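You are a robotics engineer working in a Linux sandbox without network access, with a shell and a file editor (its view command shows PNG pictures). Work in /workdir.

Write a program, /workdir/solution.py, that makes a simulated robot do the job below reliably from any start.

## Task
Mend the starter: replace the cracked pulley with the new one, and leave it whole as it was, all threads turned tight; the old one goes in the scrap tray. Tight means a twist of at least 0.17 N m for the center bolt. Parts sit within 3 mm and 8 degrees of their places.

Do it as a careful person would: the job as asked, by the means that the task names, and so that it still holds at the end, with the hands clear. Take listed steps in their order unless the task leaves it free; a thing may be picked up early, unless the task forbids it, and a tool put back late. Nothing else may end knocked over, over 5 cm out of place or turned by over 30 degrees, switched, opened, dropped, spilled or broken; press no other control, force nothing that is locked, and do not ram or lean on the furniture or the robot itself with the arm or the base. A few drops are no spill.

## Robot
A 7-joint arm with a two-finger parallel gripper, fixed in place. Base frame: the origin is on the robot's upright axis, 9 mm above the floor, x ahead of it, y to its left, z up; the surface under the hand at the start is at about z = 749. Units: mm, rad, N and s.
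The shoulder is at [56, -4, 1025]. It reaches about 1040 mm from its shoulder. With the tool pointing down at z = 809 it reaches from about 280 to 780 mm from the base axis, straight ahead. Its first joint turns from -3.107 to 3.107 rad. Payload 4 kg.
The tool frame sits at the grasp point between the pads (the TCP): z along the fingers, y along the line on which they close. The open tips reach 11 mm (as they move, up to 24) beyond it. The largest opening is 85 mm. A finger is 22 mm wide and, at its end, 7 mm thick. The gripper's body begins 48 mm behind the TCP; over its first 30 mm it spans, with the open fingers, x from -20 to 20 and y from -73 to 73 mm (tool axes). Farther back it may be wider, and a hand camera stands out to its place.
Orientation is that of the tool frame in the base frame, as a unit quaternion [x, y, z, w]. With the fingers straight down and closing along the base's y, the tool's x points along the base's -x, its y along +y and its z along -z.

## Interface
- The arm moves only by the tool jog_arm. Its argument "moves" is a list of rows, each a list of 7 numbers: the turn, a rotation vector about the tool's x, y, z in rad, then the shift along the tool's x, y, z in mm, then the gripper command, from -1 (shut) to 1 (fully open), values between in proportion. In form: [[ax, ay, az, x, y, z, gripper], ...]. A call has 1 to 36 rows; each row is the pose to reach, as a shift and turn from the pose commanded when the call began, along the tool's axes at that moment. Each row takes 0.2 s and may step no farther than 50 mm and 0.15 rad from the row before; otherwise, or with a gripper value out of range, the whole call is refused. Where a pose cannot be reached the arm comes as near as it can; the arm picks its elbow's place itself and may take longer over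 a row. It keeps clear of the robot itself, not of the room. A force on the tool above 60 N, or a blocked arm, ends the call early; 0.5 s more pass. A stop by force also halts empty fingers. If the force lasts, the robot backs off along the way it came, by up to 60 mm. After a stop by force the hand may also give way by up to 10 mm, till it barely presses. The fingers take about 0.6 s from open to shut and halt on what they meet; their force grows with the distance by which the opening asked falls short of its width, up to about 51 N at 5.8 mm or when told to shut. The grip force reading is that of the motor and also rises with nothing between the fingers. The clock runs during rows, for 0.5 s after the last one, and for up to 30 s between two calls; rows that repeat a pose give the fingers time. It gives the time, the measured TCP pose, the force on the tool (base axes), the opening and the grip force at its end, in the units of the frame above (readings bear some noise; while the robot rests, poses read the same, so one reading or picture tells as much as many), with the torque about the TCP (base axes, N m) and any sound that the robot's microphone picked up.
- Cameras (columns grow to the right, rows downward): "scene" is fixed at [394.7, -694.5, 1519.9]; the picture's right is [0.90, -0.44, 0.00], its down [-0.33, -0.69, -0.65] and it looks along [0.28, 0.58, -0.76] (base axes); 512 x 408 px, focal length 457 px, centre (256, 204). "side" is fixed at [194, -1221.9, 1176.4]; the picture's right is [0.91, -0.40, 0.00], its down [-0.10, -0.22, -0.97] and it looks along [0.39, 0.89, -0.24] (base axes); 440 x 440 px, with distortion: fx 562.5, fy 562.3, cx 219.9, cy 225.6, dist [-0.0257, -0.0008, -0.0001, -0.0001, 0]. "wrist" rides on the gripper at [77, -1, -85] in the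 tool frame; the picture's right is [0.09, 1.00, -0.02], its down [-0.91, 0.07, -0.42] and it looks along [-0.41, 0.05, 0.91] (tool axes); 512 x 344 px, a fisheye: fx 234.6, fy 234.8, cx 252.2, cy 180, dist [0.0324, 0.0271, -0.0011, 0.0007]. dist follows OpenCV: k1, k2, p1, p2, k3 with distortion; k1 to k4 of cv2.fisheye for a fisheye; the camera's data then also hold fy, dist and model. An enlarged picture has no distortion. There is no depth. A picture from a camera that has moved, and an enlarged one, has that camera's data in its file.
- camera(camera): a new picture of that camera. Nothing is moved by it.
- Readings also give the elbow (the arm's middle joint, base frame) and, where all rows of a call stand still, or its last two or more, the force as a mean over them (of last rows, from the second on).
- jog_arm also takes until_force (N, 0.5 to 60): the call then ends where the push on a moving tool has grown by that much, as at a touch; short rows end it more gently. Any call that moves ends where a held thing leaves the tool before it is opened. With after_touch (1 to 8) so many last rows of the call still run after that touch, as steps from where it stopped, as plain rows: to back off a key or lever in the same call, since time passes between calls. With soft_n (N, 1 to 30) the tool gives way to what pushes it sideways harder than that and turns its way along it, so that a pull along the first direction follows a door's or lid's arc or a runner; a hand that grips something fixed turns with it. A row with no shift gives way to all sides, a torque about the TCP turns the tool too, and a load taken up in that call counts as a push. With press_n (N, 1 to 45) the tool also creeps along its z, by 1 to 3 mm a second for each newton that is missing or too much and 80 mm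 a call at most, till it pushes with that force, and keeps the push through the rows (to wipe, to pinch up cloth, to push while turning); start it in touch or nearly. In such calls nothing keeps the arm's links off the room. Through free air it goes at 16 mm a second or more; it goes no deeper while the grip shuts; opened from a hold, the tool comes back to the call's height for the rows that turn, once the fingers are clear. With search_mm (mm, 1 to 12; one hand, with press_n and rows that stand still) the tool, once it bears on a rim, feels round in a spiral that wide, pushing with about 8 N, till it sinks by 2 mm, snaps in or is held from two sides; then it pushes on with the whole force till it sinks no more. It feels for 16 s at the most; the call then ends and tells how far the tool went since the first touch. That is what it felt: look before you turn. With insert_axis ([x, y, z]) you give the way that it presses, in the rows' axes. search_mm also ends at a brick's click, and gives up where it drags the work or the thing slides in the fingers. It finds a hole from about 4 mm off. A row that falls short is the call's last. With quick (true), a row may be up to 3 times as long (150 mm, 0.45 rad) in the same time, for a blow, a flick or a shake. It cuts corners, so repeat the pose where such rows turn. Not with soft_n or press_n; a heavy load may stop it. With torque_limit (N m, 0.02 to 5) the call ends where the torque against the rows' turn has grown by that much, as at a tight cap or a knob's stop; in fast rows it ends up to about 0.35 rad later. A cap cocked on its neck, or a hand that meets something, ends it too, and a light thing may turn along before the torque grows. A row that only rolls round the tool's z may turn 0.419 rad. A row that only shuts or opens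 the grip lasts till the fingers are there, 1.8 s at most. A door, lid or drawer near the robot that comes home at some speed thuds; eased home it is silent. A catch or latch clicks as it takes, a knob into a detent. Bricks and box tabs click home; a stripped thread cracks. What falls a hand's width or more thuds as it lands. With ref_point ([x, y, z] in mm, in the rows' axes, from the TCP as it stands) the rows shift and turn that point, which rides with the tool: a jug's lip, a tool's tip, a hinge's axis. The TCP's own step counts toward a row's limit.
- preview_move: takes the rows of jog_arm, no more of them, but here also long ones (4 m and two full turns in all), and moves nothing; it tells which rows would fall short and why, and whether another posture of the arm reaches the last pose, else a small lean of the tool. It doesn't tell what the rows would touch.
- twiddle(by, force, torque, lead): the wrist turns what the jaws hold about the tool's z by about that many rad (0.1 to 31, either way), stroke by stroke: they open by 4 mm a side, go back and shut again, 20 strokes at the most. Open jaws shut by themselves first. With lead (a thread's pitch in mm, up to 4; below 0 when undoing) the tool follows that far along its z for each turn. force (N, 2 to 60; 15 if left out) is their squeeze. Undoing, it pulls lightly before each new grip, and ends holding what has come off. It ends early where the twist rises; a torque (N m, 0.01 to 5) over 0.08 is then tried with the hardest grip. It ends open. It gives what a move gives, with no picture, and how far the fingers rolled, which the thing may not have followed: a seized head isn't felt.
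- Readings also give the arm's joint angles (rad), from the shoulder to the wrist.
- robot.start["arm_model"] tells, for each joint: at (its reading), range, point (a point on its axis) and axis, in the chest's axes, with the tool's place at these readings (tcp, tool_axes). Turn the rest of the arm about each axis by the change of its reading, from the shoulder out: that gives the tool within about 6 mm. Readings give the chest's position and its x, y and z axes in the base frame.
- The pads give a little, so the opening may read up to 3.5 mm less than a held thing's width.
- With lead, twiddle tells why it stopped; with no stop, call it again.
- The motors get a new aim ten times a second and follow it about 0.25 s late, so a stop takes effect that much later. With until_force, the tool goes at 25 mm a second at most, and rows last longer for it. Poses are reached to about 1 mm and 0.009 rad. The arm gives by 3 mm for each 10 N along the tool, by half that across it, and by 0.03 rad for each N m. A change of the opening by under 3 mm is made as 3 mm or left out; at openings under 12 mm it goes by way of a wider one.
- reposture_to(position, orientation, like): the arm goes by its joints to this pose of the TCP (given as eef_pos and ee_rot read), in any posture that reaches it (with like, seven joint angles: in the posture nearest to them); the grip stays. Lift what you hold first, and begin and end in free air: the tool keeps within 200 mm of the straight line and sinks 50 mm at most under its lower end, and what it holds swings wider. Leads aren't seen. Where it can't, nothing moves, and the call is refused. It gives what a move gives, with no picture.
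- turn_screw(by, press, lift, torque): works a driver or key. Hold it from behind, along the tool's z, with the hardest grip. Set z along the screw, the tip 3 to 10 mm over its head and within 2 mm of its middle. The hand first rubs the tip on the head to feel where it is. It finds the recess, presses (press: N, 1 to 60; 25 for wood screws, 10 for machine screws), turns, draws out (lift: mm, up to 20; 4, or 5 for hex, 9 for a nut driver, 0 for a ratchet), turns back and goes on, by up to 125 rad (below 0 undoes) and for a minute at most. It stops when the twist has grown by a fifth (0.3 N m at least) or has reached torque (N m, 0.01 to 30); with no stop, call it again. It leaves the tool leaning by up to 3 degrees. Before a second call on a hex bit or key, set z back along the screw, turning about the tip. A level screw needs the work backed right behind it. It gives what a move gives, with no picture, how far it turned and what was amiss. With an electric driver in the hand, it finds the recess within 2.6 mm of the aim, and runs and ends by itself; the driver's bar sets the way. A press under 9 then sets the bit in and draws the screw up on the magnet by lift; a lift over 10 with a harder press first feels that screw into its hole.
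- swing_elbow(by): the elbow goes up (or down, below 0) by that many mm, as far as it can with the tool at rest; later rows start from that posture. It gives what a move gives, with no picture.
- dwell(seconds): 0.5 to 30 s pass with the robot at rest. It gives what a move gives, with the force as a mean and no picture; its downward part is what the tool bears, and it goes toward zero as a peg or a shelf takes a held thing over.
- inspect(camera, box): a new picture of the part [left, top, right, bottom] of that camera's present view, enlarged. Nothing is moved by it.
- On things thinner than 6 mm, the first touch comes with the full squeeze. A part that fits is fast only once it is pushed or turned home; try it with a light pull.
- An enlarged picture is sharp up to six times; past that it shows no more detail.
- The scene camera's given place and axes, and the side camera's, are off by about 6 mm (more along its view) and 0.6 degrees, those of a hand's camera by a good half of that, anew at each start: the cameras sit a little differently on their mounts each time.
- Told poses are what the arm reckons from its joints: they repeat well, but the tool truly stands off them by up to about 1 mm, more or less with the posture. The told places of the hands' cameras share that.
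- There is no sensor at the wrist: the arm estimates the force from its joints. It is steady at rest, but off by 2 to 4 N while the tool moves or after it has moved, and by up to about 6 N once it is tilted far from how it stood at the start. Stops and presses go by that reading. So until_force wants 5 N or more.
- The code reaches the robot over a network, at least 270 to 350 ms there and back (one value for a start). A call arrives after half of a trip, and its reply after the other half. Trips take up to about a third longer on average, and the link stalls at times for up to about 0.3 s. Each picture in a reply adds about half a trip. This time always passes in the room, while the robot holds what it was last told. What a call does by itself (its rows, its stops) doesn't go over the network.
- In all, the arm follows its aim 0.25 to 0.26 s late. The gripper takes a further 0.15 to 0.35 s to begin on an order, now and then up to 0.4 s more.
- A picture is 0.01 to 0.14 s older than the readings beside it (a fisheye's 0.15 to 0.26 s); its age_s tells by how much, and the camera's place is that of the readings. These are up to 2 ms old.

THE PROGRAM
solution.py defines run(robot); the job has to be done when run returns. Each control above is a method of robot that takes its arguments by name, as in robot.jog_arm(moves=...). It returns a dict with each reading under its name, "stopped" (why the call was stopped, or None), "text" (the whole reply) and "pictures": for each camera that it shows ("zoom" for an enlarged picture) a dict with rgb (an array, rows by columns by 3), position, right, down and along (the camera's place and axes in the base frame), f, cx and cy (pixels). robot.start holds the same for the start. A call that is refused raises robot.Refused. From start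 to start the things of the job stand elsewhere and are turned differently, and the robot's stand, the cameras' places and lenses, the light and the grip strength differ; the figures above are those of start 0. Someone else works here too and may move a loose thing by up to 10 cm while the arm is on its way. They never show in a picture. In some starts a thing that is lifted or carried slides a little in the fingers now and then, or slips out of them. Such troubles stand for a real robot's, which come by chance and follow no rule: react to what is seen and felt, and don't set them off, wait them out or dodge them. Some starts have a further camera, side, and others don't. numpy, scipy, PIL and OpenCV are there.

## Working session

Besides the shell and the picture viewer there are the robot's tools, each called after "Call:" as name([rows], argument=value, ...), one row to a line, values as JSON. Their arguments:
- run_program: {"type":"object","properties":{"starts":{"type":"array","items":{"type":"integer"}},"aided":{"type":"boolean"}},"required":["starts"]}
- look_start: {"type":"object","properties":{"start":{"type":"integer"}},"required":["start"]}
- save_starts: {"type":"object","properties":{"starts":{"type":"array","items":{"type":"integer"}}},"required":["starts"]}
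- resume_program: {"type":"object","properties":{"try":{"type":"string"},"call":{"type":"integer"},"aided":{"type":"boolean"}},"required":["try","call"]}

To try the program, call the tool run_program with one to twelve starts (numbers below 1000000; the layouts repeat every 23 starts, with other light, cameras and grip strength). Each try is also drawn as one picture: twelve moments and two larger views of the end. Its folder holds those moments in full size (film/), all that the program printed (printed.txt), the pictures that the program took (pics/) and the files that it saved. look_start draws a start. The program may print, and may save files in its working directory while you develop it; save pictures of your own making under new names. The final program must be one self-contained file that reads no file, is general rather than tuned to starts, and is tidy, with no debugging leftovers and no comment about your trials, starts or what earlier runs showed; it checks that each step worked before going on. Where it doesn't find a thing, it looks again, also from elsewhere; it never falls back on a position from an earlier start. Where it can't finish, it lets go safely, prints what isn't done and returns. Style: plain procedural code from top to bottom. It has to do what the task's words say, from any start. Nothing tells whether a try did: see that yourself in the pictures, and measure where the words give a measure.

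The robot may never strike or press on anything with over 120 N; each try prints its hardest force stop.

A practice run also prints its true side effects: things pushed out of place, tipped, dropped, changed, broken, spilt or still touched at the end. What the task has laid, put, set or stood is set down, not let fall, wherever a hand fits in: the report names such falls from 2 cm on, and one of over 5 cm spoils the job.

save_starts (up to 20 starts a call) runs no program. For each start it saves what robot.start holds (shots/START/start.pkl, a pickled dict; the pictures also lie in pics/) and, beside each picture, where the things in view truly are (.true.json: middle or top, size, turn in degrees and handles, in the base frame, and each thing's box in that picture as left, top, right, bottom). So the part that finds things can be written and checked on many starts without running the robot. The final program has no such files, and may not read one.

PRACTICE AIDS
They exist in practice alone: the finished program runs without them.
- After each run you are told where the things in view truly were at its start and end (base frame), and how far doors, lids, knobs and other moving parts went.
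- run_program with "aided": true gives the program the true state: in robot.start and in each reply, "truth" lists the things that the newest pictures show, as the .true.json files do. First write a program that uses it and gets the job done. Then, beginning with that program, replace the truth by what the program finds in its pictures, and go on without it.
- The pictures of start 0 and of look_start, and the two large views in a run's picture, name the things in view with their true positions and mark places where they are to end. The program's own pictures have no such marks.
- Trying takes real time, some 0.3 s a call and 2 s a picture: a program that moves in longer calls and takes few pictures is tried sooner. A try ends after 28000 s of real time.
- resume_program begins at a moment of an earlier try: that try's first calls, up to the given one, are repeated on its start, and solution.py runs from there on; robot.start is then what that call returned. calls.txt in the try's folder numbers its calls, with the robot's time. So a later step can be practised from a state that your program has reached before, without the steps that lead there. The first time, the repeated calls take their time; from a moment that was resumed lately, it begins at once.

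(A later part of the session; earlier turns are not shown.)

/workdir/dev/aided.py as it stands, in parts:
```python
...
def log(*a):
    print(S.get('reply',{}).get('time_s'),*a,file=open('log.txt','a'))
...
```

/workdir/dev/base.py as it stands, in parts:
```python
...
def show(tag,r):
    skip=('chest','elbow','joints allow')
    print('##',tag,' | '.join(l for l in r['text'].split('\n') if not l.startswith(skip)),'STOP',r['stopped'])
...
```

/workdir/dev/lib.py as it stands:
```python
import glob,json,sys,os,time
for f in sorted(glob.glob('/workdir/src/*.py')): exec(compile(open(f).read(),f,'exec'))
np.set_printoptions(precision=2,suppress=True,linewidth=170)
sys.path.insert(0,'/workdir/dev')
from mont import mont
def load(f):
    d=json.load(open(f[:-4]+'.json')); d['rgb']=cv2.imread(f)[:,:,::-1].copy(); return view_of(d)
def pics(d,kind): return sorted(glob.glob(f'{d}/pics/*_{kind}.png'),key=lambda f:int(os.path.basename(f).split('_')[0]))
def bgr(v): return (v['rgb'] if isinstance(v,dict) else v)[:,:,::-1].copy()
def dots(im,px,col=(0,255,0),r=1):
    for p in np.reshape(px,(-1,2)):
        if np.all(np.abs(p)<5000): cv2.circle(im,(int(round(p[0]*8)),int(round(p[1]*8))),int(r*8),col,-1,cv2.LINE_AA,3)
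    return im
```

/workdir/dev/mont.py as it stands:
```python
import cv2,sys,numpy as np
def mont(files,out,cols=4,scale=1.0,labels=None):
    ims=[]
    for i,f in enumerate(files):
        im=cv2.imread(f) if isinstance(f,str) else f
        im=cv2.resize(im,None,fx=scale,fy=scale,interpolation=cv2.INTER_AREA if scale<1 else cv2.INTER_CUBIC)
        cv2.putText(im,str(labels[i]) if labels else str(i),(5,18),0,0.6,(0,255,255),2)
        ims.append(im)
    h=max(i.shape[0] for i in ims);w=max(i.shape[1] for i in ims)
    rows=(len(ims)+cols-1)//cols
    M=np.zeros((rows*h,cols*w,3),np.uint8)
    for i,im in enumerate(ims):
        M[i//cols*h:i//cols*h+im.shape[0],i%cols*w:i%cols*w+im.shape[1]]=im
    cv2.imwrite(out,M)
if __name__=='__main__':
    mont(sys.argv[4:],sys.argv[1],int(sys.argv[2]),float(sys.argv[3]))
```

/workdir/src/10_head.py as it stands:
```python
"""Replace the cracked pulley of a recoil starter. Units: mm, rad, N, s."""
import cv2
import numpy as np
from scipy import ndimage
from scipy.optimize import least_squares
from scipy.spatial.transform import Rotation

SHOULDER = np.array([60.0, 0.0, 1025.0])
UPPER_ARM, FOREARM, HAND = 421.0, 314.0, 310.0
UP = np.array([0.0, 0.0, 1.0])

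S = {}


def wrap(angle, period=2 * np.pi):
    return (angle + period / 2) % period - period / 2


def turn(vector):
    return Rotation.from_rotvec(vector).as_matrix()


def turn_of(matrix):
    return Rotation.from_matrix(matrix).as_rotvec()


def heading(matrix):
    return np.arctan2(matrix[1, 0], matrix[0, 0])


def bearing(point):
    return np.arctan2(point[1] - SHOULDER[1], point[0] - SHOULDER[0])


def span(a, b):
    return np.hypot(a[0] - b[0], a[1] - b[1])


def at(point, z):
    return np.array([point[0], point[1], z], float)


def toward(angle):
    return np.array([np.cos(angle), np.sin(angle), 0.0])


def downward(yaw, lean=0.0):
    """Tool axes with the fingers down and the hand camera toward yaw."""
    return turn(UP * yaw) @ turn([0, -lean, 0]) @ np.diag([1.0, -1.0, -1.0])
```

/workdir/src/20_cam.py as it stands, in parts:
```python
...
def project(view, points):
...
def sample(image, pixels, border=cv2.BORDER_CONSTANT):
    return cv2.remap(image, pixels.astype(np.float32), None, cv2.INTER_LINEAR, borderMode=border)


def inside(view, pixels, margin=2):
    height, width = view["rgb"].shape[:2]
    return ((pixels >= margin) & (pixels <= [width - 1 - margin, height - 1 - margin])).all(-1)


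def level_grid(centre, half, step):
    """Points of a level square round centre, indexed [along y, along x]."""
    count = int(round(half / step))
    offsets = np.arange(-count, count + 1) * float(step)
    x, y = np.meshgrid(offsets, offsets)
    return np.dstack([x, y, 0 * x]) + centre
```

View /workdir/dev/a.png

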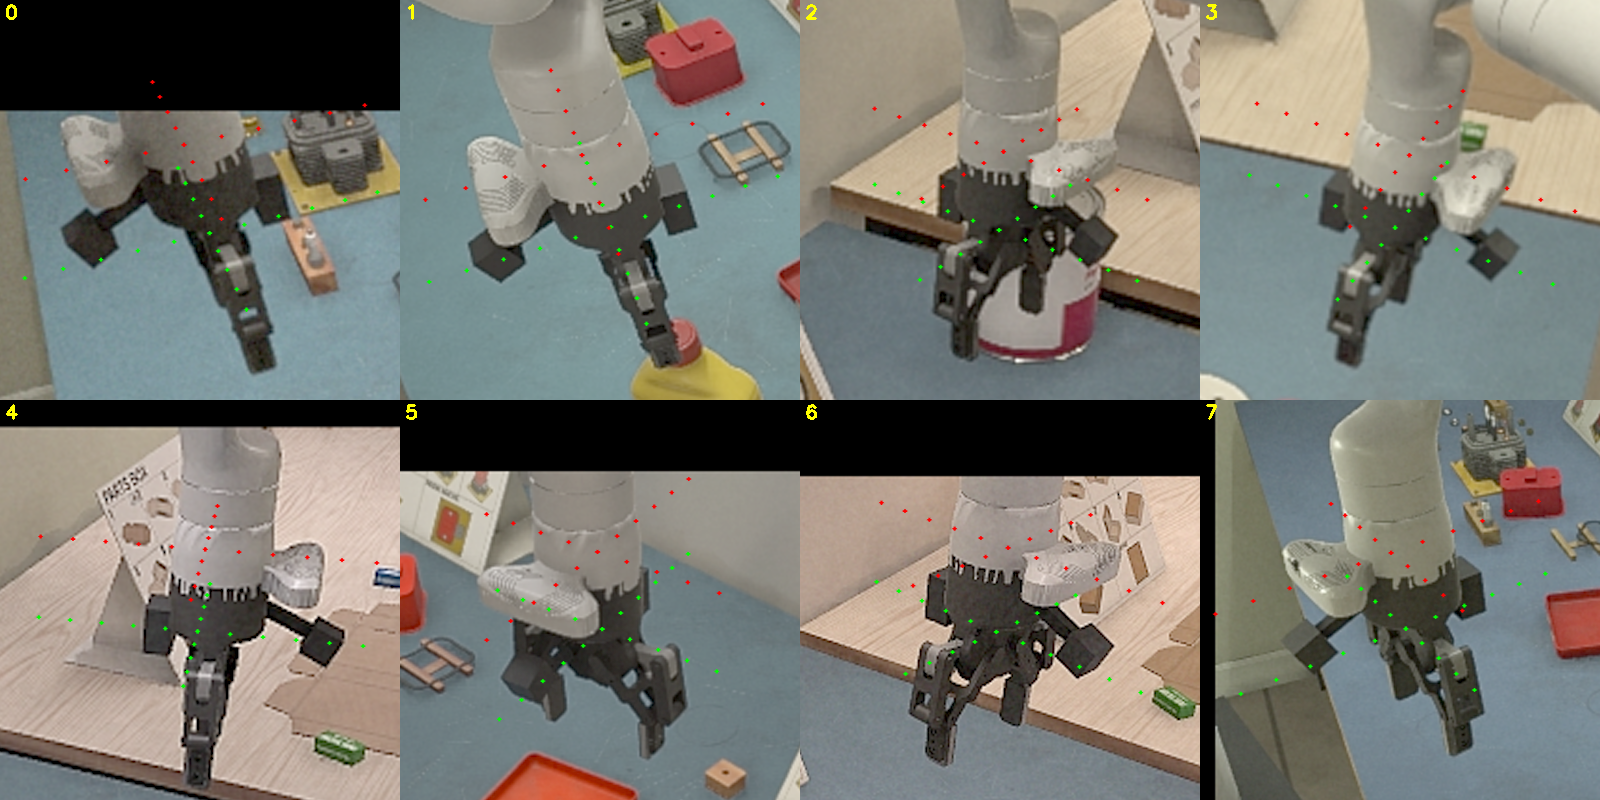

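```bash
cd /workdir; ls src dev runs; cat > dev/t2.py <<'E'
from lib import *
# metric top views of start 0, for reading off the parts' shapes
def ortho(f,c,half,step,yaw=0):
    v=load(f); g=level_grid(np.zeros(3),half,step)@turn(UP*yaw).T+np.array(c,float)
    im=sample(bgr(v),project(v,g))[::-1].copy(); n=im.shape[0]//2
    for k in range(-int(half/10),int(half/10)+1):
        for j in range(-int(half/10),int(half/10)+1): dots(im,[n+k*10/step,n+j*10/step],(255,0,0) if k or j else (0,0,255),1.5)
    return im
y=np.radians(-93)
ims=[ortho('../runs/005_start0/pics/058_zoom.png',[665,-225,801],62,.16,y),ortho('../runs/007_start0/pics/131_zoom.png',[638,-400,765],62,.16,np.radians(13))]
mont(ims,'a.png',2)
E
cd dev; python3 t2.py
```

```text
dev:
a.png
aided.py
b.png
base.py
c.png
collect.py
held.py
kin.py
lib.py
mont.py
t1.py

runs:
003_start0
004_start0
005_start0
006_start0
007_start0
008_start1
008_start13
008_start9
009_start25
009_start26
009_start28
009_start29
009_start30
009_start31
009_start33
009_start34
009_start35
009_start40
009_start43
009_start45
010_start0
010_start14
010_start15
010_start16
010_start18
010_start19
010_start21
010_start4

src:
10_head.py
20_cam.py
```

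View /workdir/dev/a.png

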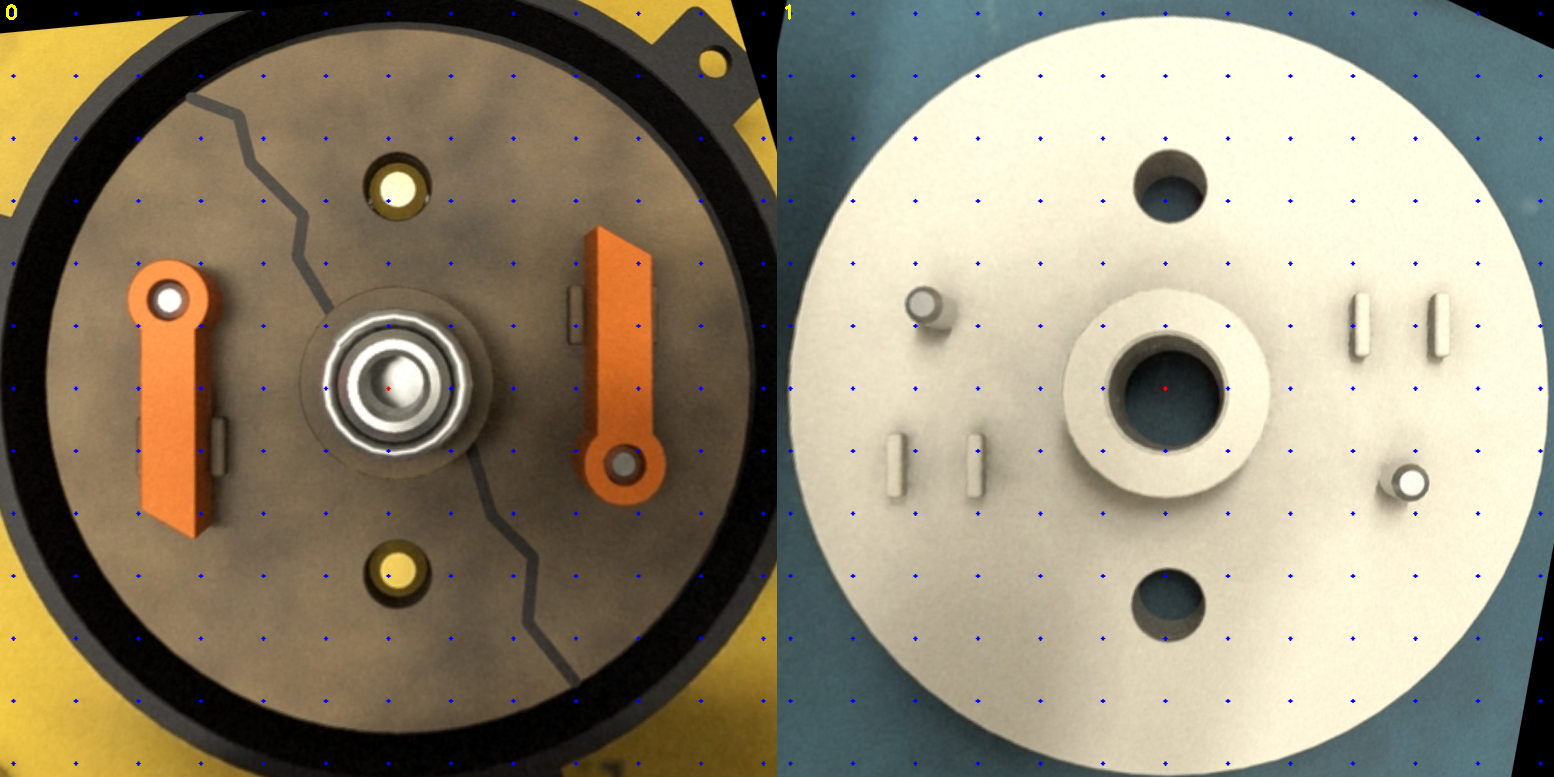

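```bash
cd /workdir; cat > src/30_fit.py <<'E'

# ---------------------------------------------------------------- fitting outlines to pictures
# An outline has one row per point: x, y, z, the level outward normal, and when it shows
# (0 always, 1 on a wall that faces the camera, -1 on one that faces away).

def arc(radius, z, centre=(0, 0), shows=0, hole=False, start=0.0, end=2 * np.pi):
    count = int(np.clip(radius * (end - start) / 0.8, 12, 160))
    angle = start + (np.arange(count) + 0.5) * (end - start) / count
    normal = np.c_[np.cos(angle), np.sin(angle)]
    return np.c_[centre + radius * normal, np.full(count, z), -normal if hole else normal,
                 np.full(count, shows)]


def edge(first, last, z, shows=0):
    """A straight edge with the material on its left."""
    along = np.subtract(last, first, dtype=float)
    count = int(np.clip(np.hypot(*along) / 0.8, 10, 60))
    share = np.linspace(0.1, 0.9, count)[:, None]
    normal = np.array([along[1], -along[0]]) / np.hypot(*along)
    return np.c_[first + share * along, np.full(count, z), np.tile(normal, (count, 1)),
                 np.full(count, shows)]


def tip_length(opening):
    """How far the finger tips reach beyond the TCP."""
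    return np.sqrt(57.2 ** 2 - (opening / 2 - 4.9) ** 2) - 32.8


def behind_fingers(view, points):
    if "hand" not in view:
        return np.zeros(points.shape[:-1], bool)
    place, axes, opening = view["hand"]
    eye, local = (view["eye"] - place) @ axes, (points - place) @ axes
    hidden = np.zeros(points.shape[:-1], bool)
    for x in (20.0, 11.5, 5.0, 0.0, -5.0, -11.5):
        share = np.clip((eye[0] - x) / np.maximum(eye[0] - local[..., 0], 1e-3), 0, 1)
        passing = eye + share[..., None] * (local - eye)
        above = tip_length(opening) - passing[..., 2]
        aside = np.abs(passing[..., 1]) - opening / 2
        pad = (np.abs(passing[..., 0]) < 12) & (above > -1) & (aside > -0.4)
        links = (np.abs(passing[..., 0]) < 20.5) & (above > 38) & ((aside > -1) | (above > 50))
        hidden |= (pad | links) & (aside < 9 + 0.6 * above)
    return hidden


def draw(view, outline, place, axes):
    """Pixels of an outline, their normals in pixels per mm, and which of them show."""
    points = outline[:, :3] @ axes.T + place
    normals = outline[:, 3:5] @ axes[:, :2].T
    pixels = project(view, points)
    along = project(view, points + 0.1 * np.cross(axes[:, 2], normals)) - pixels
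    across = np.c_[along[:, 1], -along[:, 0]] / (np.linalg.norm(along, axis=1, keepdims=True) + 1e-9)
    scale = view["f"][0] / np.maximum((points - view["eye"]) @ view["axes"][:, 2], 20)
    facing = ((view["eye"] - points) * normals).sum(1)
    shown = (facing * outline[:, 5] >= 0) & inside(view, pixels, 3) & ~behind_fingers(view, points)
    return pixels, across * scale[:, None], shown


def nearest_edges(view, pixels, normals, reach):
    """For each pixel the offset (mm) along its normal to the likeliest edge, and its contrast."""
    if "smooth" not in view:
        view["smooth"] = cv2.GaussianBlur(view["rgb"].astype(np.float32), (0, 0), 1.0)
    pixel = 1 / np.median(np.linalg.norm(normals, axis=1))
    reach = max(reach, 2 * pixel)
    step = max(0.6 * pixel, 0.06)
    offsets = np.arange(-int(reach / step) - 3, int(reach / step) + 4) * step
    lines = pixels[:, None] + offsets[:, None] * normals[:, None]
    sideways = np.c_[normals[:, 1], -normals[:, 0]][:, None] * 2.5 * step
    profile = np.mean([sample(view["smooth"], lines + k * sideways, cv2.BORDER_REPLICATE)
                       for k in (-1, 0, 1)], axis=0)
    change = profile[:, 2:] - profile[:, :-2]
    grey = change.mean(2, keepdims=True)
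    slope = np.sqrt(grey[..., 0] ** 2 + 2 * ((change - grey) ** 2).sum(2))
    before, peak, after = slope[:, :-2], slope[:, 1:-1], slope[:, 2:]
    contrast = peak / (profile[:, 2:-2].mean(2) + 25)
    merit = contrast / (contrast + 0.08) * np.exp(-0.5 * (offsets[2:-2] / reach) ** 2)
    best = np.arange(len(pixels)), np.argmax(merit * (peak >= before) * (peak >= after), axis=1)
    bend = np.minimum(before[best] - 2 * peak[best] + after[best], -1e-6)
    fine = np.clip(0.5 * (before[best] - after[best]) / bend, -0.5, 0.5)
    return offsets[2:-2][best[1]] + fine * step, contrast[best]


def snap(views, drawing, spread, reaches):
    """The values, near zero within spread, that lay drawing(view, values) on the pictures' edges.

    Also gives the share of the outline's visible points that then lie on an edge.
    """
    spread = np.array(spread, float)
    values, support = np.zeros(len(spread)), 0.0
    for reach in reaches:
        matches, shown_count = [], 0
        for view in views:
            pixels, normals, shown = drawing(view, values)
            offset, contrast = nearest_edges(view, pixels, normals, reach)
            used = shown & (contrast > 0.02)
            shown_count += shown.sum()
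            matches.append((view, used, (pixels + offset[:, None] * normals)[used],
                            (normals / (normals ** 2).sum(1, keepdims=True))[used]))
        if sum(match[1].sum() for match in matches) < 12:
            return values, 0.0

        def gaps(scaled):
            return np.concatenate([((drawing(view, scaled * spread)[0][used] - found) * per_pixel).sum(1)
                                   for view, used, found, per_pixel in matches])

        scaled, slack = values / spread, reach / 5
        gap = gaps(scaled)
        slopes = np.array([(gaps(scaled + 1e-3 * unit) - gap) / 1e-3 for unit in np.eye(len(spread))]).T
        change = np.zeros(len(spread))
        for _ in range(8):
            weighted = slopes.T / (slack ** 2 + (gap + slopes @ change) ** 2) / 10
            change = np.linalg.solve(weighted @ slopes + np.eye(len(spread)), -weighted @ gap - scaled)
        values = (scaled + change) * spread
        support = (np.abs(gap + slopes @ change) < 0.45 * reach).sum() / shown_count
    return values, support


def corrected(view, error):
    """The view with its camera shifted and turned, in its own axes, by error."""
    return dict(view, eye=view["eye"] + view["axes"] @ error[:3], axes=view["axes"] @ turn(error[3:]))


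def candidates(view, outline, centre, half, yaws, count):
    """The likeliest places and yaws for a level outline within half of centre, best first."""
    extent = np.hypot(outline[:, 0], outline[:, 1]).max()
    step = max((half + extent) / 170, 0.25)
    grid = level_grid(centre, half + extent + 2, step)
    pixels = project(view, grid)
    image = sample(cv2.GaussianBlur(view["rgb"].astype(np.float32), (0, 0), 0.8), pixels, cv2.BORDER_REPLICATE)
    image = cv2.GaussianBlur(np.log(image + 25), (0, 0), 1.0)
    image += 1.5 * (image - image.mean(2, keepdims=True))
    slope = np.gradient(image, axis=1) + 1j * np.gradient(image, axis=0)
    field = (slope ** 2).mean(2)
    field = field / (np.abs(field) + 0.025 ** 2) * (inside(view, pixels) & ~behind_fingers(view, grid))
    size = cv2.getOptimalDFTSize(len(field))
    spectrum = np.fft.fft2(ndimage.gaussian_filter(field, 0.7), (size, size))
    scores = []
    for yaw in yaws:
        points = (outline[:, 0] + 1j * outline[:, 1]) * np.exp(1j * yaw) / step
        pattern = np.zeros((size, size), complex)
        np.add.at(pattern, (np.rint(points.imag).astype(int), np.rint(points.real).astype(int)),
                  ((outline[:, 3] + 1j * outline[:, 4]) * np.exp(1j * yaw)) ** 2 / len(outline))
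        scores.append(np.fft.ifft2(spectrum * np.fft.fft2(pattern).conj()).real[:len(field), :len(field)])
    best, which = np.max(scores, axis=0), np.argmax(scores, axis=0)
    best[np.linalg.norm(grid - centre, axis=2) > half] = -1
    found = []
    for _ in range(count):
        cell = np.unravel_index(np.argmax(best), best.shape)
        if best[cell] > 0.1:
            found.append((best[cell], grid[cell].copy(), yaws[which[cell]]))
        best[np.linalg.norm(grid - grid[cell], axis=2) < 0.2 * extent + 1] = -1
    return found

E
cat > dev/t3.py <<'E'
from lib import *
for d in sorted(glob.glob('../runs/00[89]_*')):
    T={t['name']:t for t in json.load(open(d+'/truth.json'))}; t=T['pawl retainer']
    C=at(t['centre'],t['foot_top_z'][0]+2); s=T['cracked pulley']['size'][0]/116
    views=[load(f) for f in pics(d,'zoom')]
    t0=time.time()
    # coarse: centre in each view
    cs=[candidates(v,arc(42.5*s,0),C,20,[0.],1)[0] for v in views]
    def rim(r): return np.r_[arc(r,-.3,shows=-1),arc(r,-1.5,shows=1)]
    seen=[]
    for v,c in zip(views,cs):
        val,sup=snap([v],lambda v,x:draw(v,rim(42.5*s),c[1]+x,np.eye(3)),[5,5,10],(3,1.5,.8,.5)); seen.append((c[1]+val-v['eye'])@v['axes'])
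    sp=np.array([20,20,20,.1,3,3,3,.005,.005,.005])
    def res(u):
        x=u*sp
        return np.r_[np.concatenate([((C+x[:3]-w['eye'])@w['axes']-m*(1+x[3]))/.15 for w,m in zip([corrected(v,x[4:]) for v in views],seen)]),u]
    r=least_squares(res,np.zeros(10)); x0=r.x*sp
    val,sup=snap(views,lambda v,x:draw(corrected(v,(x+x0)[4:]),rim(42.5*s*(1+(x+x0)[3])),C+(x+x0)[:3],np.eye(3)),sp,(1,.5,.5))
    print(d[-8:],np.round([c[0] for c in cs],2),'rms %.2f'%(np.std(r.fun[:-10])*.15),x0*[1,1,1,100,1,1,1,1e3,1e3,1e3],'|',(val)[:4]*[1,1,1,100],round(sup,2),round(time.time()-t0,1))
print(np.sqrt(np.diag(np.linalg.inv(r.jac.T@r.jac)))*sp*[1,1,1,100,1,1,1,1e3,1e3,1e3])
E
cd dev; python3 t3.py
```

```text
8_start1 [0.88 0.6  0.53 0.69] rms 1.13 [ 1.2  -0.15 -1.78 -0.54 -3.31  1.95 -1.2  19.12  9.75 -3.96] | [-0.28 -0.47 -0.44  0.43] 0.91 0.2
_start13 [0.97 0.96 0.96 0.97] rms 0.08 [-0.01 -0.3   0.01 -0.38  0.65  4.2   2.24  0.03 -2.57 -5.68] | [-0.01  0.05  0.   -0.05] 0.95 0.2
8_start9 [0.97 0.93 0.9  0.94] rms 0.17 [-0.07 -0.86 -1.53 -0.33  1.75 -0.15  0.7   0.11 -0.97  0.16] | [ 0.01 -0.02  0.46 -0.67] 0.85 0.2
_start25 [0.97 0.94 0.97 0.95] rms 0.06 [-0.48 -0.17  1.06 -0.21 -3.59 -0.8  -0.24  1.52 -0.78 -0.32] | [ 0.03  0.06 -1.42 -0.02] 0.96 0.2
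_start26 [0.65 0.64 0.49 0.62] rms 1.19 [-0.43  1.27  1.39 -4.01 -3.19  6.16  2.26 27.83 -5.28 -2.95] | [ 0.08 -0.13  2.19 -0.87] 0.5 0.2
_start28 [0.94 0.78 0.79 0.91] rms 0.07 [ 0.21  0.25 -1.99 -0.61 -1.36 -0.76 -0.54  1.95  8.07  3.56] | [0.07 0.09 0.04 0.05] 0.94 0.2
_start29 [0.97 0.96 0.96 0.96] rms 0.10 [-0.27 -0.56  0.15 -0.19 -3.28  2.03  1.02  4.12  0.37 -1.15] | [ 0.1  -0.06  0.1   0.06] 0.94 0.2
_start30 [0.64 0.62 0.49 0.59] rms 1.19 [ -1.98   2.91   8.75  -7.5    0.13  -1.5    2.22 -31.34 -10.73 -15.16] | [ 1.05 -0.95 -7.5   3.02] 0.41 0.2
_start31 [0.73 0.4  0.42 0.42] rms 0.14 [ 0.09  0.62  5.89 -0.43 -2.31 -0.15  0.21  5.29 -8.36 -3.31] | [-0.02 -0.07  0.28 -0.13] 0.93 0.2
_start33 [0.96 0.92 0.94 0.94] rms 0.16 [ 1.38  0.37  2.36 -0.48 -1.59  1.19  0.26 -6.18 -0.36 -1.5 ] | [-0.06  0.08  1.7  -0.27] 0.86 0.2
_start34 [0.94 0.69 0.65 0.71] rms 0.15 [ 0.5  -0.09 -2.42 -0.22  1.11  3.09  1.81 -4.9   0.65 -1.79] | [-0.1   0.01  0.74 -0.3 ] 0.86 0.2
_start35 [0.82 0.69 0.54 0.68] rms 1.18 [-0.03  1.23 -1.34 -2.88 -0.41  5.13  2.99 32.38 -1.94 -7.93] | [-0.08 -0.17  2.24 -1.03] 0.49 0.2
_start40 [0.97 0.96 0.97 0.97] rms 0.08 [ 0.4  -0.34 -0.01 -0.44 -2.33 -1.1  -0.67  4.86 -7.13 -3.98] | [-0.02 -0.08  0.34 -0.13] 0.95 0.2
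_start43 [0.92 0.67 0.58 0.66] rms 0.97 [-1.37 -0.12  1.2  -1.32 -2.43  2.52 -1.08 12.34 11.8  24.31] | [ 0.99  0.   -4.07  1.82] 0.93 0.2
_start45 [0.92 0.75 0.79 0.87] rms 0.13 [-1.05 -0.09  2.63  0.31  0.89  2.28  1.09 -1.11 -5.92 -5.64] | [ 0.02 -0.14 -0.59  0.18] 0.94 0.2
[0.12 0.17 2.99 0.21 0.43 1.48 2.58 1.86 2.53 4.49]
```

```bash
cd /workdir; python3 - <<'E'
s=open('src/30_fit.py').read()
s=s.replace('''def candidates(view, outline, centre, half, yaws, count):
    """The likeliest places and yaws for a level outline within half of centre, best first."""
    extent = np.hypot(outline[:, 0], outline[:, 1]).max()
''','''def candidates(view, outline, centre, half, yaws, sizes, count):
    """The likeliest places and yaws for a level outline within half of centre, best first.

    An outline that looks larger or smaller by one of sizes is taken to be nearer or farther.
    """
    extent = np.hypot(outline[:, 0], outline[:, 1]).max() * max(sizes)
    variants = [size * np.exp(1j * yaw) for yaw in yaws for size in sizes]
''')
s=s.replace('''    for yaw in yaws:
        points = (outline[:, 0] + 1j * outline[:, 1]) * np.exp(1j * yaw) / step
        pattern = np.zeros((size, size), complex)
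''','''    for variant in variants:
        points = (outline[:, 0] + 1j * outline[:, 1]) * variant / step
        pattern = np.zeros((size, size), np.complex64)
''')
s=s.replace("* np.exp(1j * yaw)) ** 2 / len(outline))","* variant / abs(variant)) ** 2 / len(outline))")
s=s.replace("np.fft.fft2(ndimage.gaussian_filter(field, 0.7), (size, size))","fft.fft2(ndimage.gaussian_filter(field, 0.7).astype(np.complex64), (size, size))").replace("np.fft.","fft.")
s=s.replace('''            found.append((best[cell], grid[cell].copy(), yaws[which[cell]]))''','''            variant = variants[which[cell]]
            found.append((view["eye"] + (grid[cell] - view["eye"]) / abs(variant), np.angle(variant)))''')
open('src/30_fit.py','w').write(s)
s=open('src/10_head.py').read().replace('from scipy import ndimage','from scipy import fft, ndimage'); open('src/10_head.py','w').write(s)
s=open('dev/t3.py').read()
s=s.replace("[0.],1)[0]","[0.],np.arange(.88,1.12,.012),1)[0]").replace("c[1]","c[0]").replace("np.round([c[0] for c in cs],2)","np.round(sups,2)").replace("seen=[]","seen=[];sups=[]").replace("; seen.append","; sups.append(sup); seen.append")
open('dev/t3.py','w').write(s)
E
cd dev; python3 t3.py
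```

```text
8_start1 [0.96 0.96 1.   0.94] rms 0.11 [ 0.95 -0.5  -4.73 -0.04 -0.4  -2.25 -1.15  0.76 -4.94 -3.22] | [-0.   -0.13 -0.02 -0.05] 0.91 0.4
_start13 [1.   0.89 1.   0.91] rms 0.08 [-0.01 -0.3   0.01 -0.38  0.65  4.19  2.23 -0.02 -2.58 -5.67] | [-0.01  0.05  0.01 -0.05] 0.95 0.3
8_start9 [0.99 0.93 1.   0.94] rms 0.17 [-0.08 -0.86 -1.53 -0.33  1.75 -0.16  0.69  0.07 -0.97  0.15] | [ 0.01 -0.02  0.47 -0.68] 0.86 0.3
_start25 [1.   0.89 1.   0.96] rms 0.06 [-0.48 -0.17  1.07 -0.21 -3.59 -0.8  -0.24  1.53 -0.79 -0.33] | [ 0.03  0.06 -1.42 -0.02] 0.96 0.3
_start26 [0.99 0.84 1.   0.92] rms 0.06 [ 0.39  0.43 -5.67 -0.46 -3.75 -2.03 -1.35 -2.76 -1.9  -1.65] | [ 0.01 -0.   -0.05  0.07] 0.95 0.3
_start28 [0.95 0.86 1.   0.92] rms 0.07 [ 0.21  0.25 -1.99 -0.6  -1.37 -0.76 -0.54  1.94  8.08  3.57] | [0.07 0.09 0.02 0.04] 0.94 0.3
_start29 [0.99 0.94 1.   0.97] rms 0.10 [-0.27 -0.56  0.14 -0.18 -3.27  2.03  1.02  4.11  0.35 -1.19] | [ 0.1  -0.06  0.11  0.06] 0.94 0.3
_start30 [1.   0.83 0.99 0.92] rms 0.19 [ 0.39 -0.2  -7.93  0.07 -1.29 -1.81 -1.41  0.16 -6.23 -5.63] | [ 0.01 -0.06  0.59  0.06] 0.85 0.3
_start31 [1.   0.91 1.   0.96] rms 0.15 [ 0.08  0.62  5.9  -0.43 -2.3  -0.13  0.22  5.34 -8.39 -3.34] | [-0.01 -0.07  0.27 -0.13] 0.92 0.3
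_start33 [1.   0.91 0.98 0.91] rms 0.16 [ 1.38  0.37  2.36 -0.48 -1.59  1.19  0.26 -6.2  -0.36 -1.52] | [-0.06  0.08  1.7  -0.27] 0.86 0.3
_start34 [1.   0.88 1.   0.97] rms 0.15 [ 0.5  -0.09 -2.42 -0.22  1.11  3.08  1.8  -4.93  0.63 -1.84] | [-0.11  0.01  0.78 -0.31] 0.86 0.3
_start35 [1.   0.87 1.   0.91] rms 0.07 [ 0.12 -0.04 -8.26  0.74 -0.36 -2.66 -1.5   2.19 -0.71 -0.12] | [ 0.04 -0.09 -0.86  0.25] 0.94 0.3
_start40 [1.   0.91 1.   0.96] rms 0.08 [ 0.39 -0.34  0.02 -0.46 -2.32 -1.1  -0.67  4.78 -7.16 -4.03] | [-0.02 -0.09  0.3  -0.12] 0.95 0.3
_start43 [1.   0.9  1.   0.96] rms 0.05 [ 0.1   0.19 -4.56  0.53  0.57 -1.84 -0.96  1.32 -3.83 -2.38] | [-0.03  0.02 -0.56 -0.05] 0.94 0.3
_start45 [1.   0.86 1.   0.91] rms 0.12 [-1.05 -0.08  2.62  0.31  0.89  2.28  1.09 -1.08 -5.93 -5.63] | [ 0.02 -0.14 -0.58  0.17] 0.94 0.3
[0.12 0.17 2.99 0.21 0.43 1.48 2.58 1.86 2.53 4.49]
```

```bash
cd /workdir && ls && ls src dev runs | head -120 && cat src/10_head.py src/20_cam.py src/30_fit.py
```

```text
dev
pics
runs
shots
solution.py
src
start0
dev:
a.png
aided.py
b.png
base.py
c.png
collect.py
held.py
kin.py
lib.py
mont.py
t1.py
t2.py
t3.py

runs:
003_start0
004_start0
005_start0
006_start0
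007_start0
008_start1
008_start13
008_start9
009_start25
009_start26
009_start28
009_start29
009_start30
009_start31
009_start33
009_start34
009_start35
009_start40
009_start43
009_start45
010_start0
010_start14
010_start15
010_start16
010_start18
010_start19
010_start21
010_start4

src:
10_head.py
20_cam.py
30_fit.py
"""Replace the cracked pulley of a recoil starter. Units: mm, rad, N, s."""
import cv2
import numpy as np
from scipy import fft, ndimage
from scipy.optimize import least_squares
from scipy.spatial.transform import Rotation

SHOULDER = np.array([60.0, 0.0, 1025.0])
UPPER_ARM, FOREARM, HAND = 421.0, 314.0, 310.0
UP = np.array([0.0, 0.0, 1.0])

S = {}


def wrap(angle, period=2 * np.pi):
    return (angle + period / 2) % period - period / 2


def turn(vector):
    return Rotation.from_rotvec(vector).as_matrix()


def turn_of(matrix):
    return Rotation.from_matrix(matrix).as_rotvec()


def heading(matrix):
    return np.arctan2(matrix[1, 0], matrix[0, 0])


def bearing(point):
    return np.arctan2(point[1] - SHOULDER[1], point[0] - SHOULDER[0])


def span(a, b):
    return np.hypot(a[0] - b[0], a[1] - b[1])


def at(point, z):
    return np.array([point[0], point[1], z], float)


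def toward(angle):
    return np.array([np.cos(angle), np.sin(angle), 0.0])


def downward(yaw, lean=0.0):
    """Tool axes with the fingers down and the hand camera toward yaw."""
    return turn(UP * yaw) @ turn([0, -lean, 0]) @ np.diag([1.0, -1.0, -1.0])


# ---------------------------------------------------------------- cameras

def view_of(picture):
    """A picture with its camera's data in the form that the rest works with."""
    axes = np.array([picture["right"], picture["down"], picture["along"]], float).T
    return {"rgb": np.asarray(picture["rgb"], np.uint8), "eye": np.array(picture["position"], float),
            "axes": turn(turn_of(axes)), "f": np.array([picture["f"], picture.get("fy", picture["f"])]),
            "c": np.array([picture["cx"], picture["cy"]]) - 0.5,
            "dist": picture.get("dist"), "model": picture.get("model")}


def project(view, points):
    local = (np.asarray(points, float) - view["eye"]) @ view["axes"]
    flat, depth = local[..., :2], local[..., 2:]
    if view["model"] == "fisheye":
        radius = np.linalg.norm(flat, axis=-1, keepdims=True) + 1e-9
        angle = np.arctan2(radius, depth)
        flat = flat / radius * angle * np.polyval([*view["dist"][::-1], 1], angle ** 2)
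    else:
        flat = flat / np.maximum(depth, 1e-3)
        if view["model"]:
            square = np.minimum((flat ** 2).sum(-1, keepdims=True), 1)
            flat = flat * (1 + view["dist"][0] * square + view["dist"][1] * square ** 2)
    return view["c"] + view["f"] * flat


def sample(image, pixels, border=cv2.BORDER_CONSTANT):
    return cv2.remap(image, pixels.astype(np.float32), None, cv2.INTER_LINEAR, borderMode=border)


def inside(view, pixels, margin=2):
    height, width = view["rgb"].shape[:2]
    return ((pixels >= margin) & (pixels <= [width - 1 - margin, height - 1 - margin])).all(-1)


def level_grid(centre, half, step):
    """Points of a level square round centre, indexed [along y, along x]."""
    count = int(round(half / step))
    offsets = np.arange(-count, count + 1) * float(step)
    x, y = np.meshgrid(offsets, offsets)
    return np.dstack([x, y, 0 * x]) + centre


# ---------------------------------------------------------------- fitting outlines to pictures
# An outline has one row per point: x, y, z, the level outward normal, and when it shows
# (0 always, 1 on a wall that faces the camera, -1 on one that faces away).

def arc(radius, z, centre=(0, 0), shows=0, hole=False, start=0.0, end=2 * np.pi):
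    count = int(np.clip(radius * (end - start) / 0.8, 12, 160))
    angle = start + (np.arange(count) + 0.5) * (end - start) / count
    normal = np.c_[np.cos(angle), np.sin(angle)]
    return np.c_[centre + radius * normal, np.full(count, z), -normal if hole else normal,
                 np.full(count, shows)]


def edge(first, last, z, shows=0):
    """A straight edge with the material on its left."""
    along = np.subtract(last, first, dtype=float)
    count = int(np.clip(np.hypot(*along) / 0.8, 10, 60))
    share = np.linspace(0.1, 0.9, count)[:, None]
    normal = np.array([along[1], -along[0]]) / np.hypot(*along)
    return np.c_[first + share * along, np.full(count, z), np.tile(normal, (count, 1)),
                 np.full(count, shows)]


def tip_length(opening):
    """How far the finger tips reach beyond the TCP."""
    return np.sqrt(57.2 ** 2 - (opening / 2 - 4.9) ** 2) - 32.8


def behind_fingers(view, points):
    if "hand" not in view:
        return np.zeros(points.shape[:-1], bool)
    place, axes, opening = view["hand"]
    eye, local = (view["eye"] - place) @ axes, (points - place) @ axes
    hidden = np.zeros(points.shape[:-1], bool)
    for x in (20.0, 11.5, 5.0, 0.0, -5.0, -11.5):
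        share = np.clip((eye[0] - x) / np.maximum(eye[0] - local[..., 0], 1e-3), 0, 1)
        passing = eye + share[..., None] * (local - eye)
        above = tip_length(opening) - passing[..., 2]
        aside = np.abs(passing[..., 1]) - opening / 2
        pad = (np.abs(passing[..., 0]) < 12) & (above > -1) & (aside > -0.4)
        links = (np.abs(passing[..., 0]) < 20.5) & (above > 38) & ((aside > -1) | (above > 50))
        hidden |= (pad | links) & (aside < 9 + 0.6 * above)
    return hidden


def draw(view, outline, place, axes):
    """Pixels of an outline, their normals in pixels per mm, and which of them show."""
    points = outline[:, :3] @ axes.T + place
    normals = outline[:, 3:5] @ axes[:, :2].T
    pixels = project(view, points)
    along = project(view, points + 0.1 * np.cross(axes[:, 2], normals)) - pixels
    across = np.c_[along[:, 1], -along[:, 0]] / (np.linalg.norm(along, axis=1, keepdims=True) + 1e-9)
    scale = view["f"][0] / np.maximum((points - view["eye"]) @ view["axes"][:, 2], 20)
    facing = ((view["eye"] - points) * normals).sum(1)
    shown = (facing * outline[:, 5] >= 0) & inside(view, pixels, 3) & ~behind_fingers(view, points)
    return pixels, across * scale[:, None], shown


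def nearest_edges(view, pixels, normals, reach):
    """For each pixel the offset (mm) along its normal to the likeliest edge, and its contrast."""
    if "smooth" not in view:
        view["smooth"] = cv2.GaussianBlur(view["rgb"].astype(np.float32), (0, 0), 1.0)
    pixel = 1 / np.median(np.linalg.norm(normals, axis=1))
    reach = max(reach, 2 * pixel)
    step = max(0.6 * pixel, 0.06)
    offsets = np.arange(-int(reach / step) - 3, int(reach / step) + 4) * step
    lines = pixels[:, None] + offsets[:, None] * normals[:, None]
    sideways = np.c_[normals[:, 1], -normals[:, 0]][:, None] * 2.5 * step
    profile = np.mean([sample(view["smooth"], lines + k * sideways, cv2.BORDER_REPLICATE)
                       for k in (-1, 0, 1)], axis=0)
    change = profile[:, 2:] - profile[:, :-2]
    grey = change.mean(2, keepdims=True)
    slope = np.sqrt(grey[..., 0] ** 2 + 2 * ((change - grey) ** 2).sum(2))
    before, peak, after = slope[:, :-2], slope[:, 1:-1], slope[:, 2:]
    contrast = peak / (profile[:, 2:-2].mean(2) + 25)
    merit = contrast / (contrast + 0.08) * np.exp(-0.5 * (offsets[2:-2] / reach) ** 2)
    best = np.arange(len(pixels)), np.argmax(merit * (peak >= before) * (peak >= after), axis=1)
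    bend = np.minimum(before[best] - 2 * peak[best] + after[best], -1e-6)
    fine = np.clip(0.5 * (before[best] - after[best]) / bend, -0.5, 0.5)
    return offsets[2:-2][best[1]] + fine * step, contrast[best]


def snap(views, drawing, spread, reaches):
    """The values, near zero within spread, that lay drawing(view, values) on the pictures' edges.

    Also gives the share of the outline's visible points that then lie on an edge.
    """
    spread = np.array(spread, float)
    values, support = np.zeros(len(spread)), 0.0
    for reach in reaches:
        matches, shown_count = [], 0
        for view in views:
            pixels, normals, shown = drawing(view, values)
            offset, contrast = nearest_edges(view, pixels, normals, reach)
            used = shown & (contrast > 0.02)
            shown_count += shown.sum()
            matches.append((view, used, (pixels + offset[:, None] * normals)[used],
                            (normals / (normals ** 2).sum(1, keepdims=True))[used]))
        if sum(match[1].sum() for match in matches) < 12:
            return values, 0.0

        def gaps(scaled):
            return np.concatenate([((drawing(view, scaled * spread)[0][used] - found) * per_pixel).sum(1)
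                                   for view, used, found, per_pixel in matches])

        scaled, slack = values / spread, reach / 5
        gap = gaps(scaled)
        slopes = np.array([(gaps(scaled + 1e-3 * unit) - gap) / 1e-3 for unit in np.eye(len(spread))]).T
        change = np.zeros(len(spread))
        for _ in range(8):
            weighted = slopes.T / (slack ** 2 + (gap + slopes @ change) ** 2) / 10
            change = np.linalg.solve(weighted @ slopes + np.eye(len(spread)), -weighted @ gap - scaled)
        values = (scaled + change) * spread
        support = (np.abs(gap + slopes @ change) < 0.45 * reach).sum() / shown_count
    return values, support


def corrected(view, error):
    """The view with its camera shifted and turned, in its own axes, by error."""
    return dict(view, eye=view["eye"] + view["axes"] @ error[:3], axes=view["axes"] @ turn(error[3:]))


def candidates(view, outline, centre, half, yaws, sizes, count):
    """The likeliest places and yaws for a level outline within half of centre, best first.

    An outline that looks larger or smaller by one of sizes is taken to be nearer or farther.
    """
    extent = np.hypot(outline[:, 0], outline[:, 1]).max() * max(sizes)
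    variants = [size * np.exp(1j * yaw) for yaw in yaws for size in sizes]
    step = max((half + extent) / 170, 0.25)
    grid = level_grid(centre, half + extent + 2, step)
    pixels = project(view, grid)
    image = sample(cv2.GaussianBlur(view["rgb"].astype(np.float32), (0, 0), 0.8), pixels, cv2.BORDER_REPLICATE)
    image = cv2.GaussianBlur(np.log(image + 25), (0, 0), 1.0)
    image += 1.5 * (image - image.mean(2, keepdims=True))
    slope = np.gradient(image, axis=1) + 1j * np.gradient(image, axis=0)
    field = (slope ** 2).mean(2)
    field = field / (np.abs(field) + 0.025 ** 2) * (inside(view, pixels) & ~behind_fingers(view, grid))
    size = cv2.getOptimalDFTSize(len(field))
    spectrum = fft.fft2(ndimage.gaussian_filter(field, 0.7).astype(np.complex64), (size, size))
    scores = []
    for variant in variants:
        points = (outline[:, 0] + 1j * outline[:, 1]) * variant / step
        pattern = np.zeros((size, size), np.complex64)
        np.add.at(pattern, (np.rint(points.imag).astype(int), np.rint(points.real).astype(int)),
                  ((outline[:, 3] + 1j * outline[:, 4]) * variant / abs(variant)) ** 2 / len(outline))
        scores.append(fft.ifft2(spectrum * fft.fft2(pattern).conj()).real[:len(field), :len(field)])
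    best, which = np.max(scores, axis=0), np.argmax(scores, axis=0)
    best[np.linalg.norm(grid - centre, axis=2) > half] = -1
    found = []
    for _ in range(count):
        cell = np.unravel_index(np.argmax(best), best.shape)
        if best[cell] > 0.1:
            variant = variants[which[cell]]
            found.append((view["eye"] + (grid[cell] - view["eye"]) / abs(variant), np.angle(variant)))
        best[np.linalg.norm(grid - grid[cell], axis=2) < 0.2 * extent + 1] = -1
    return found
```

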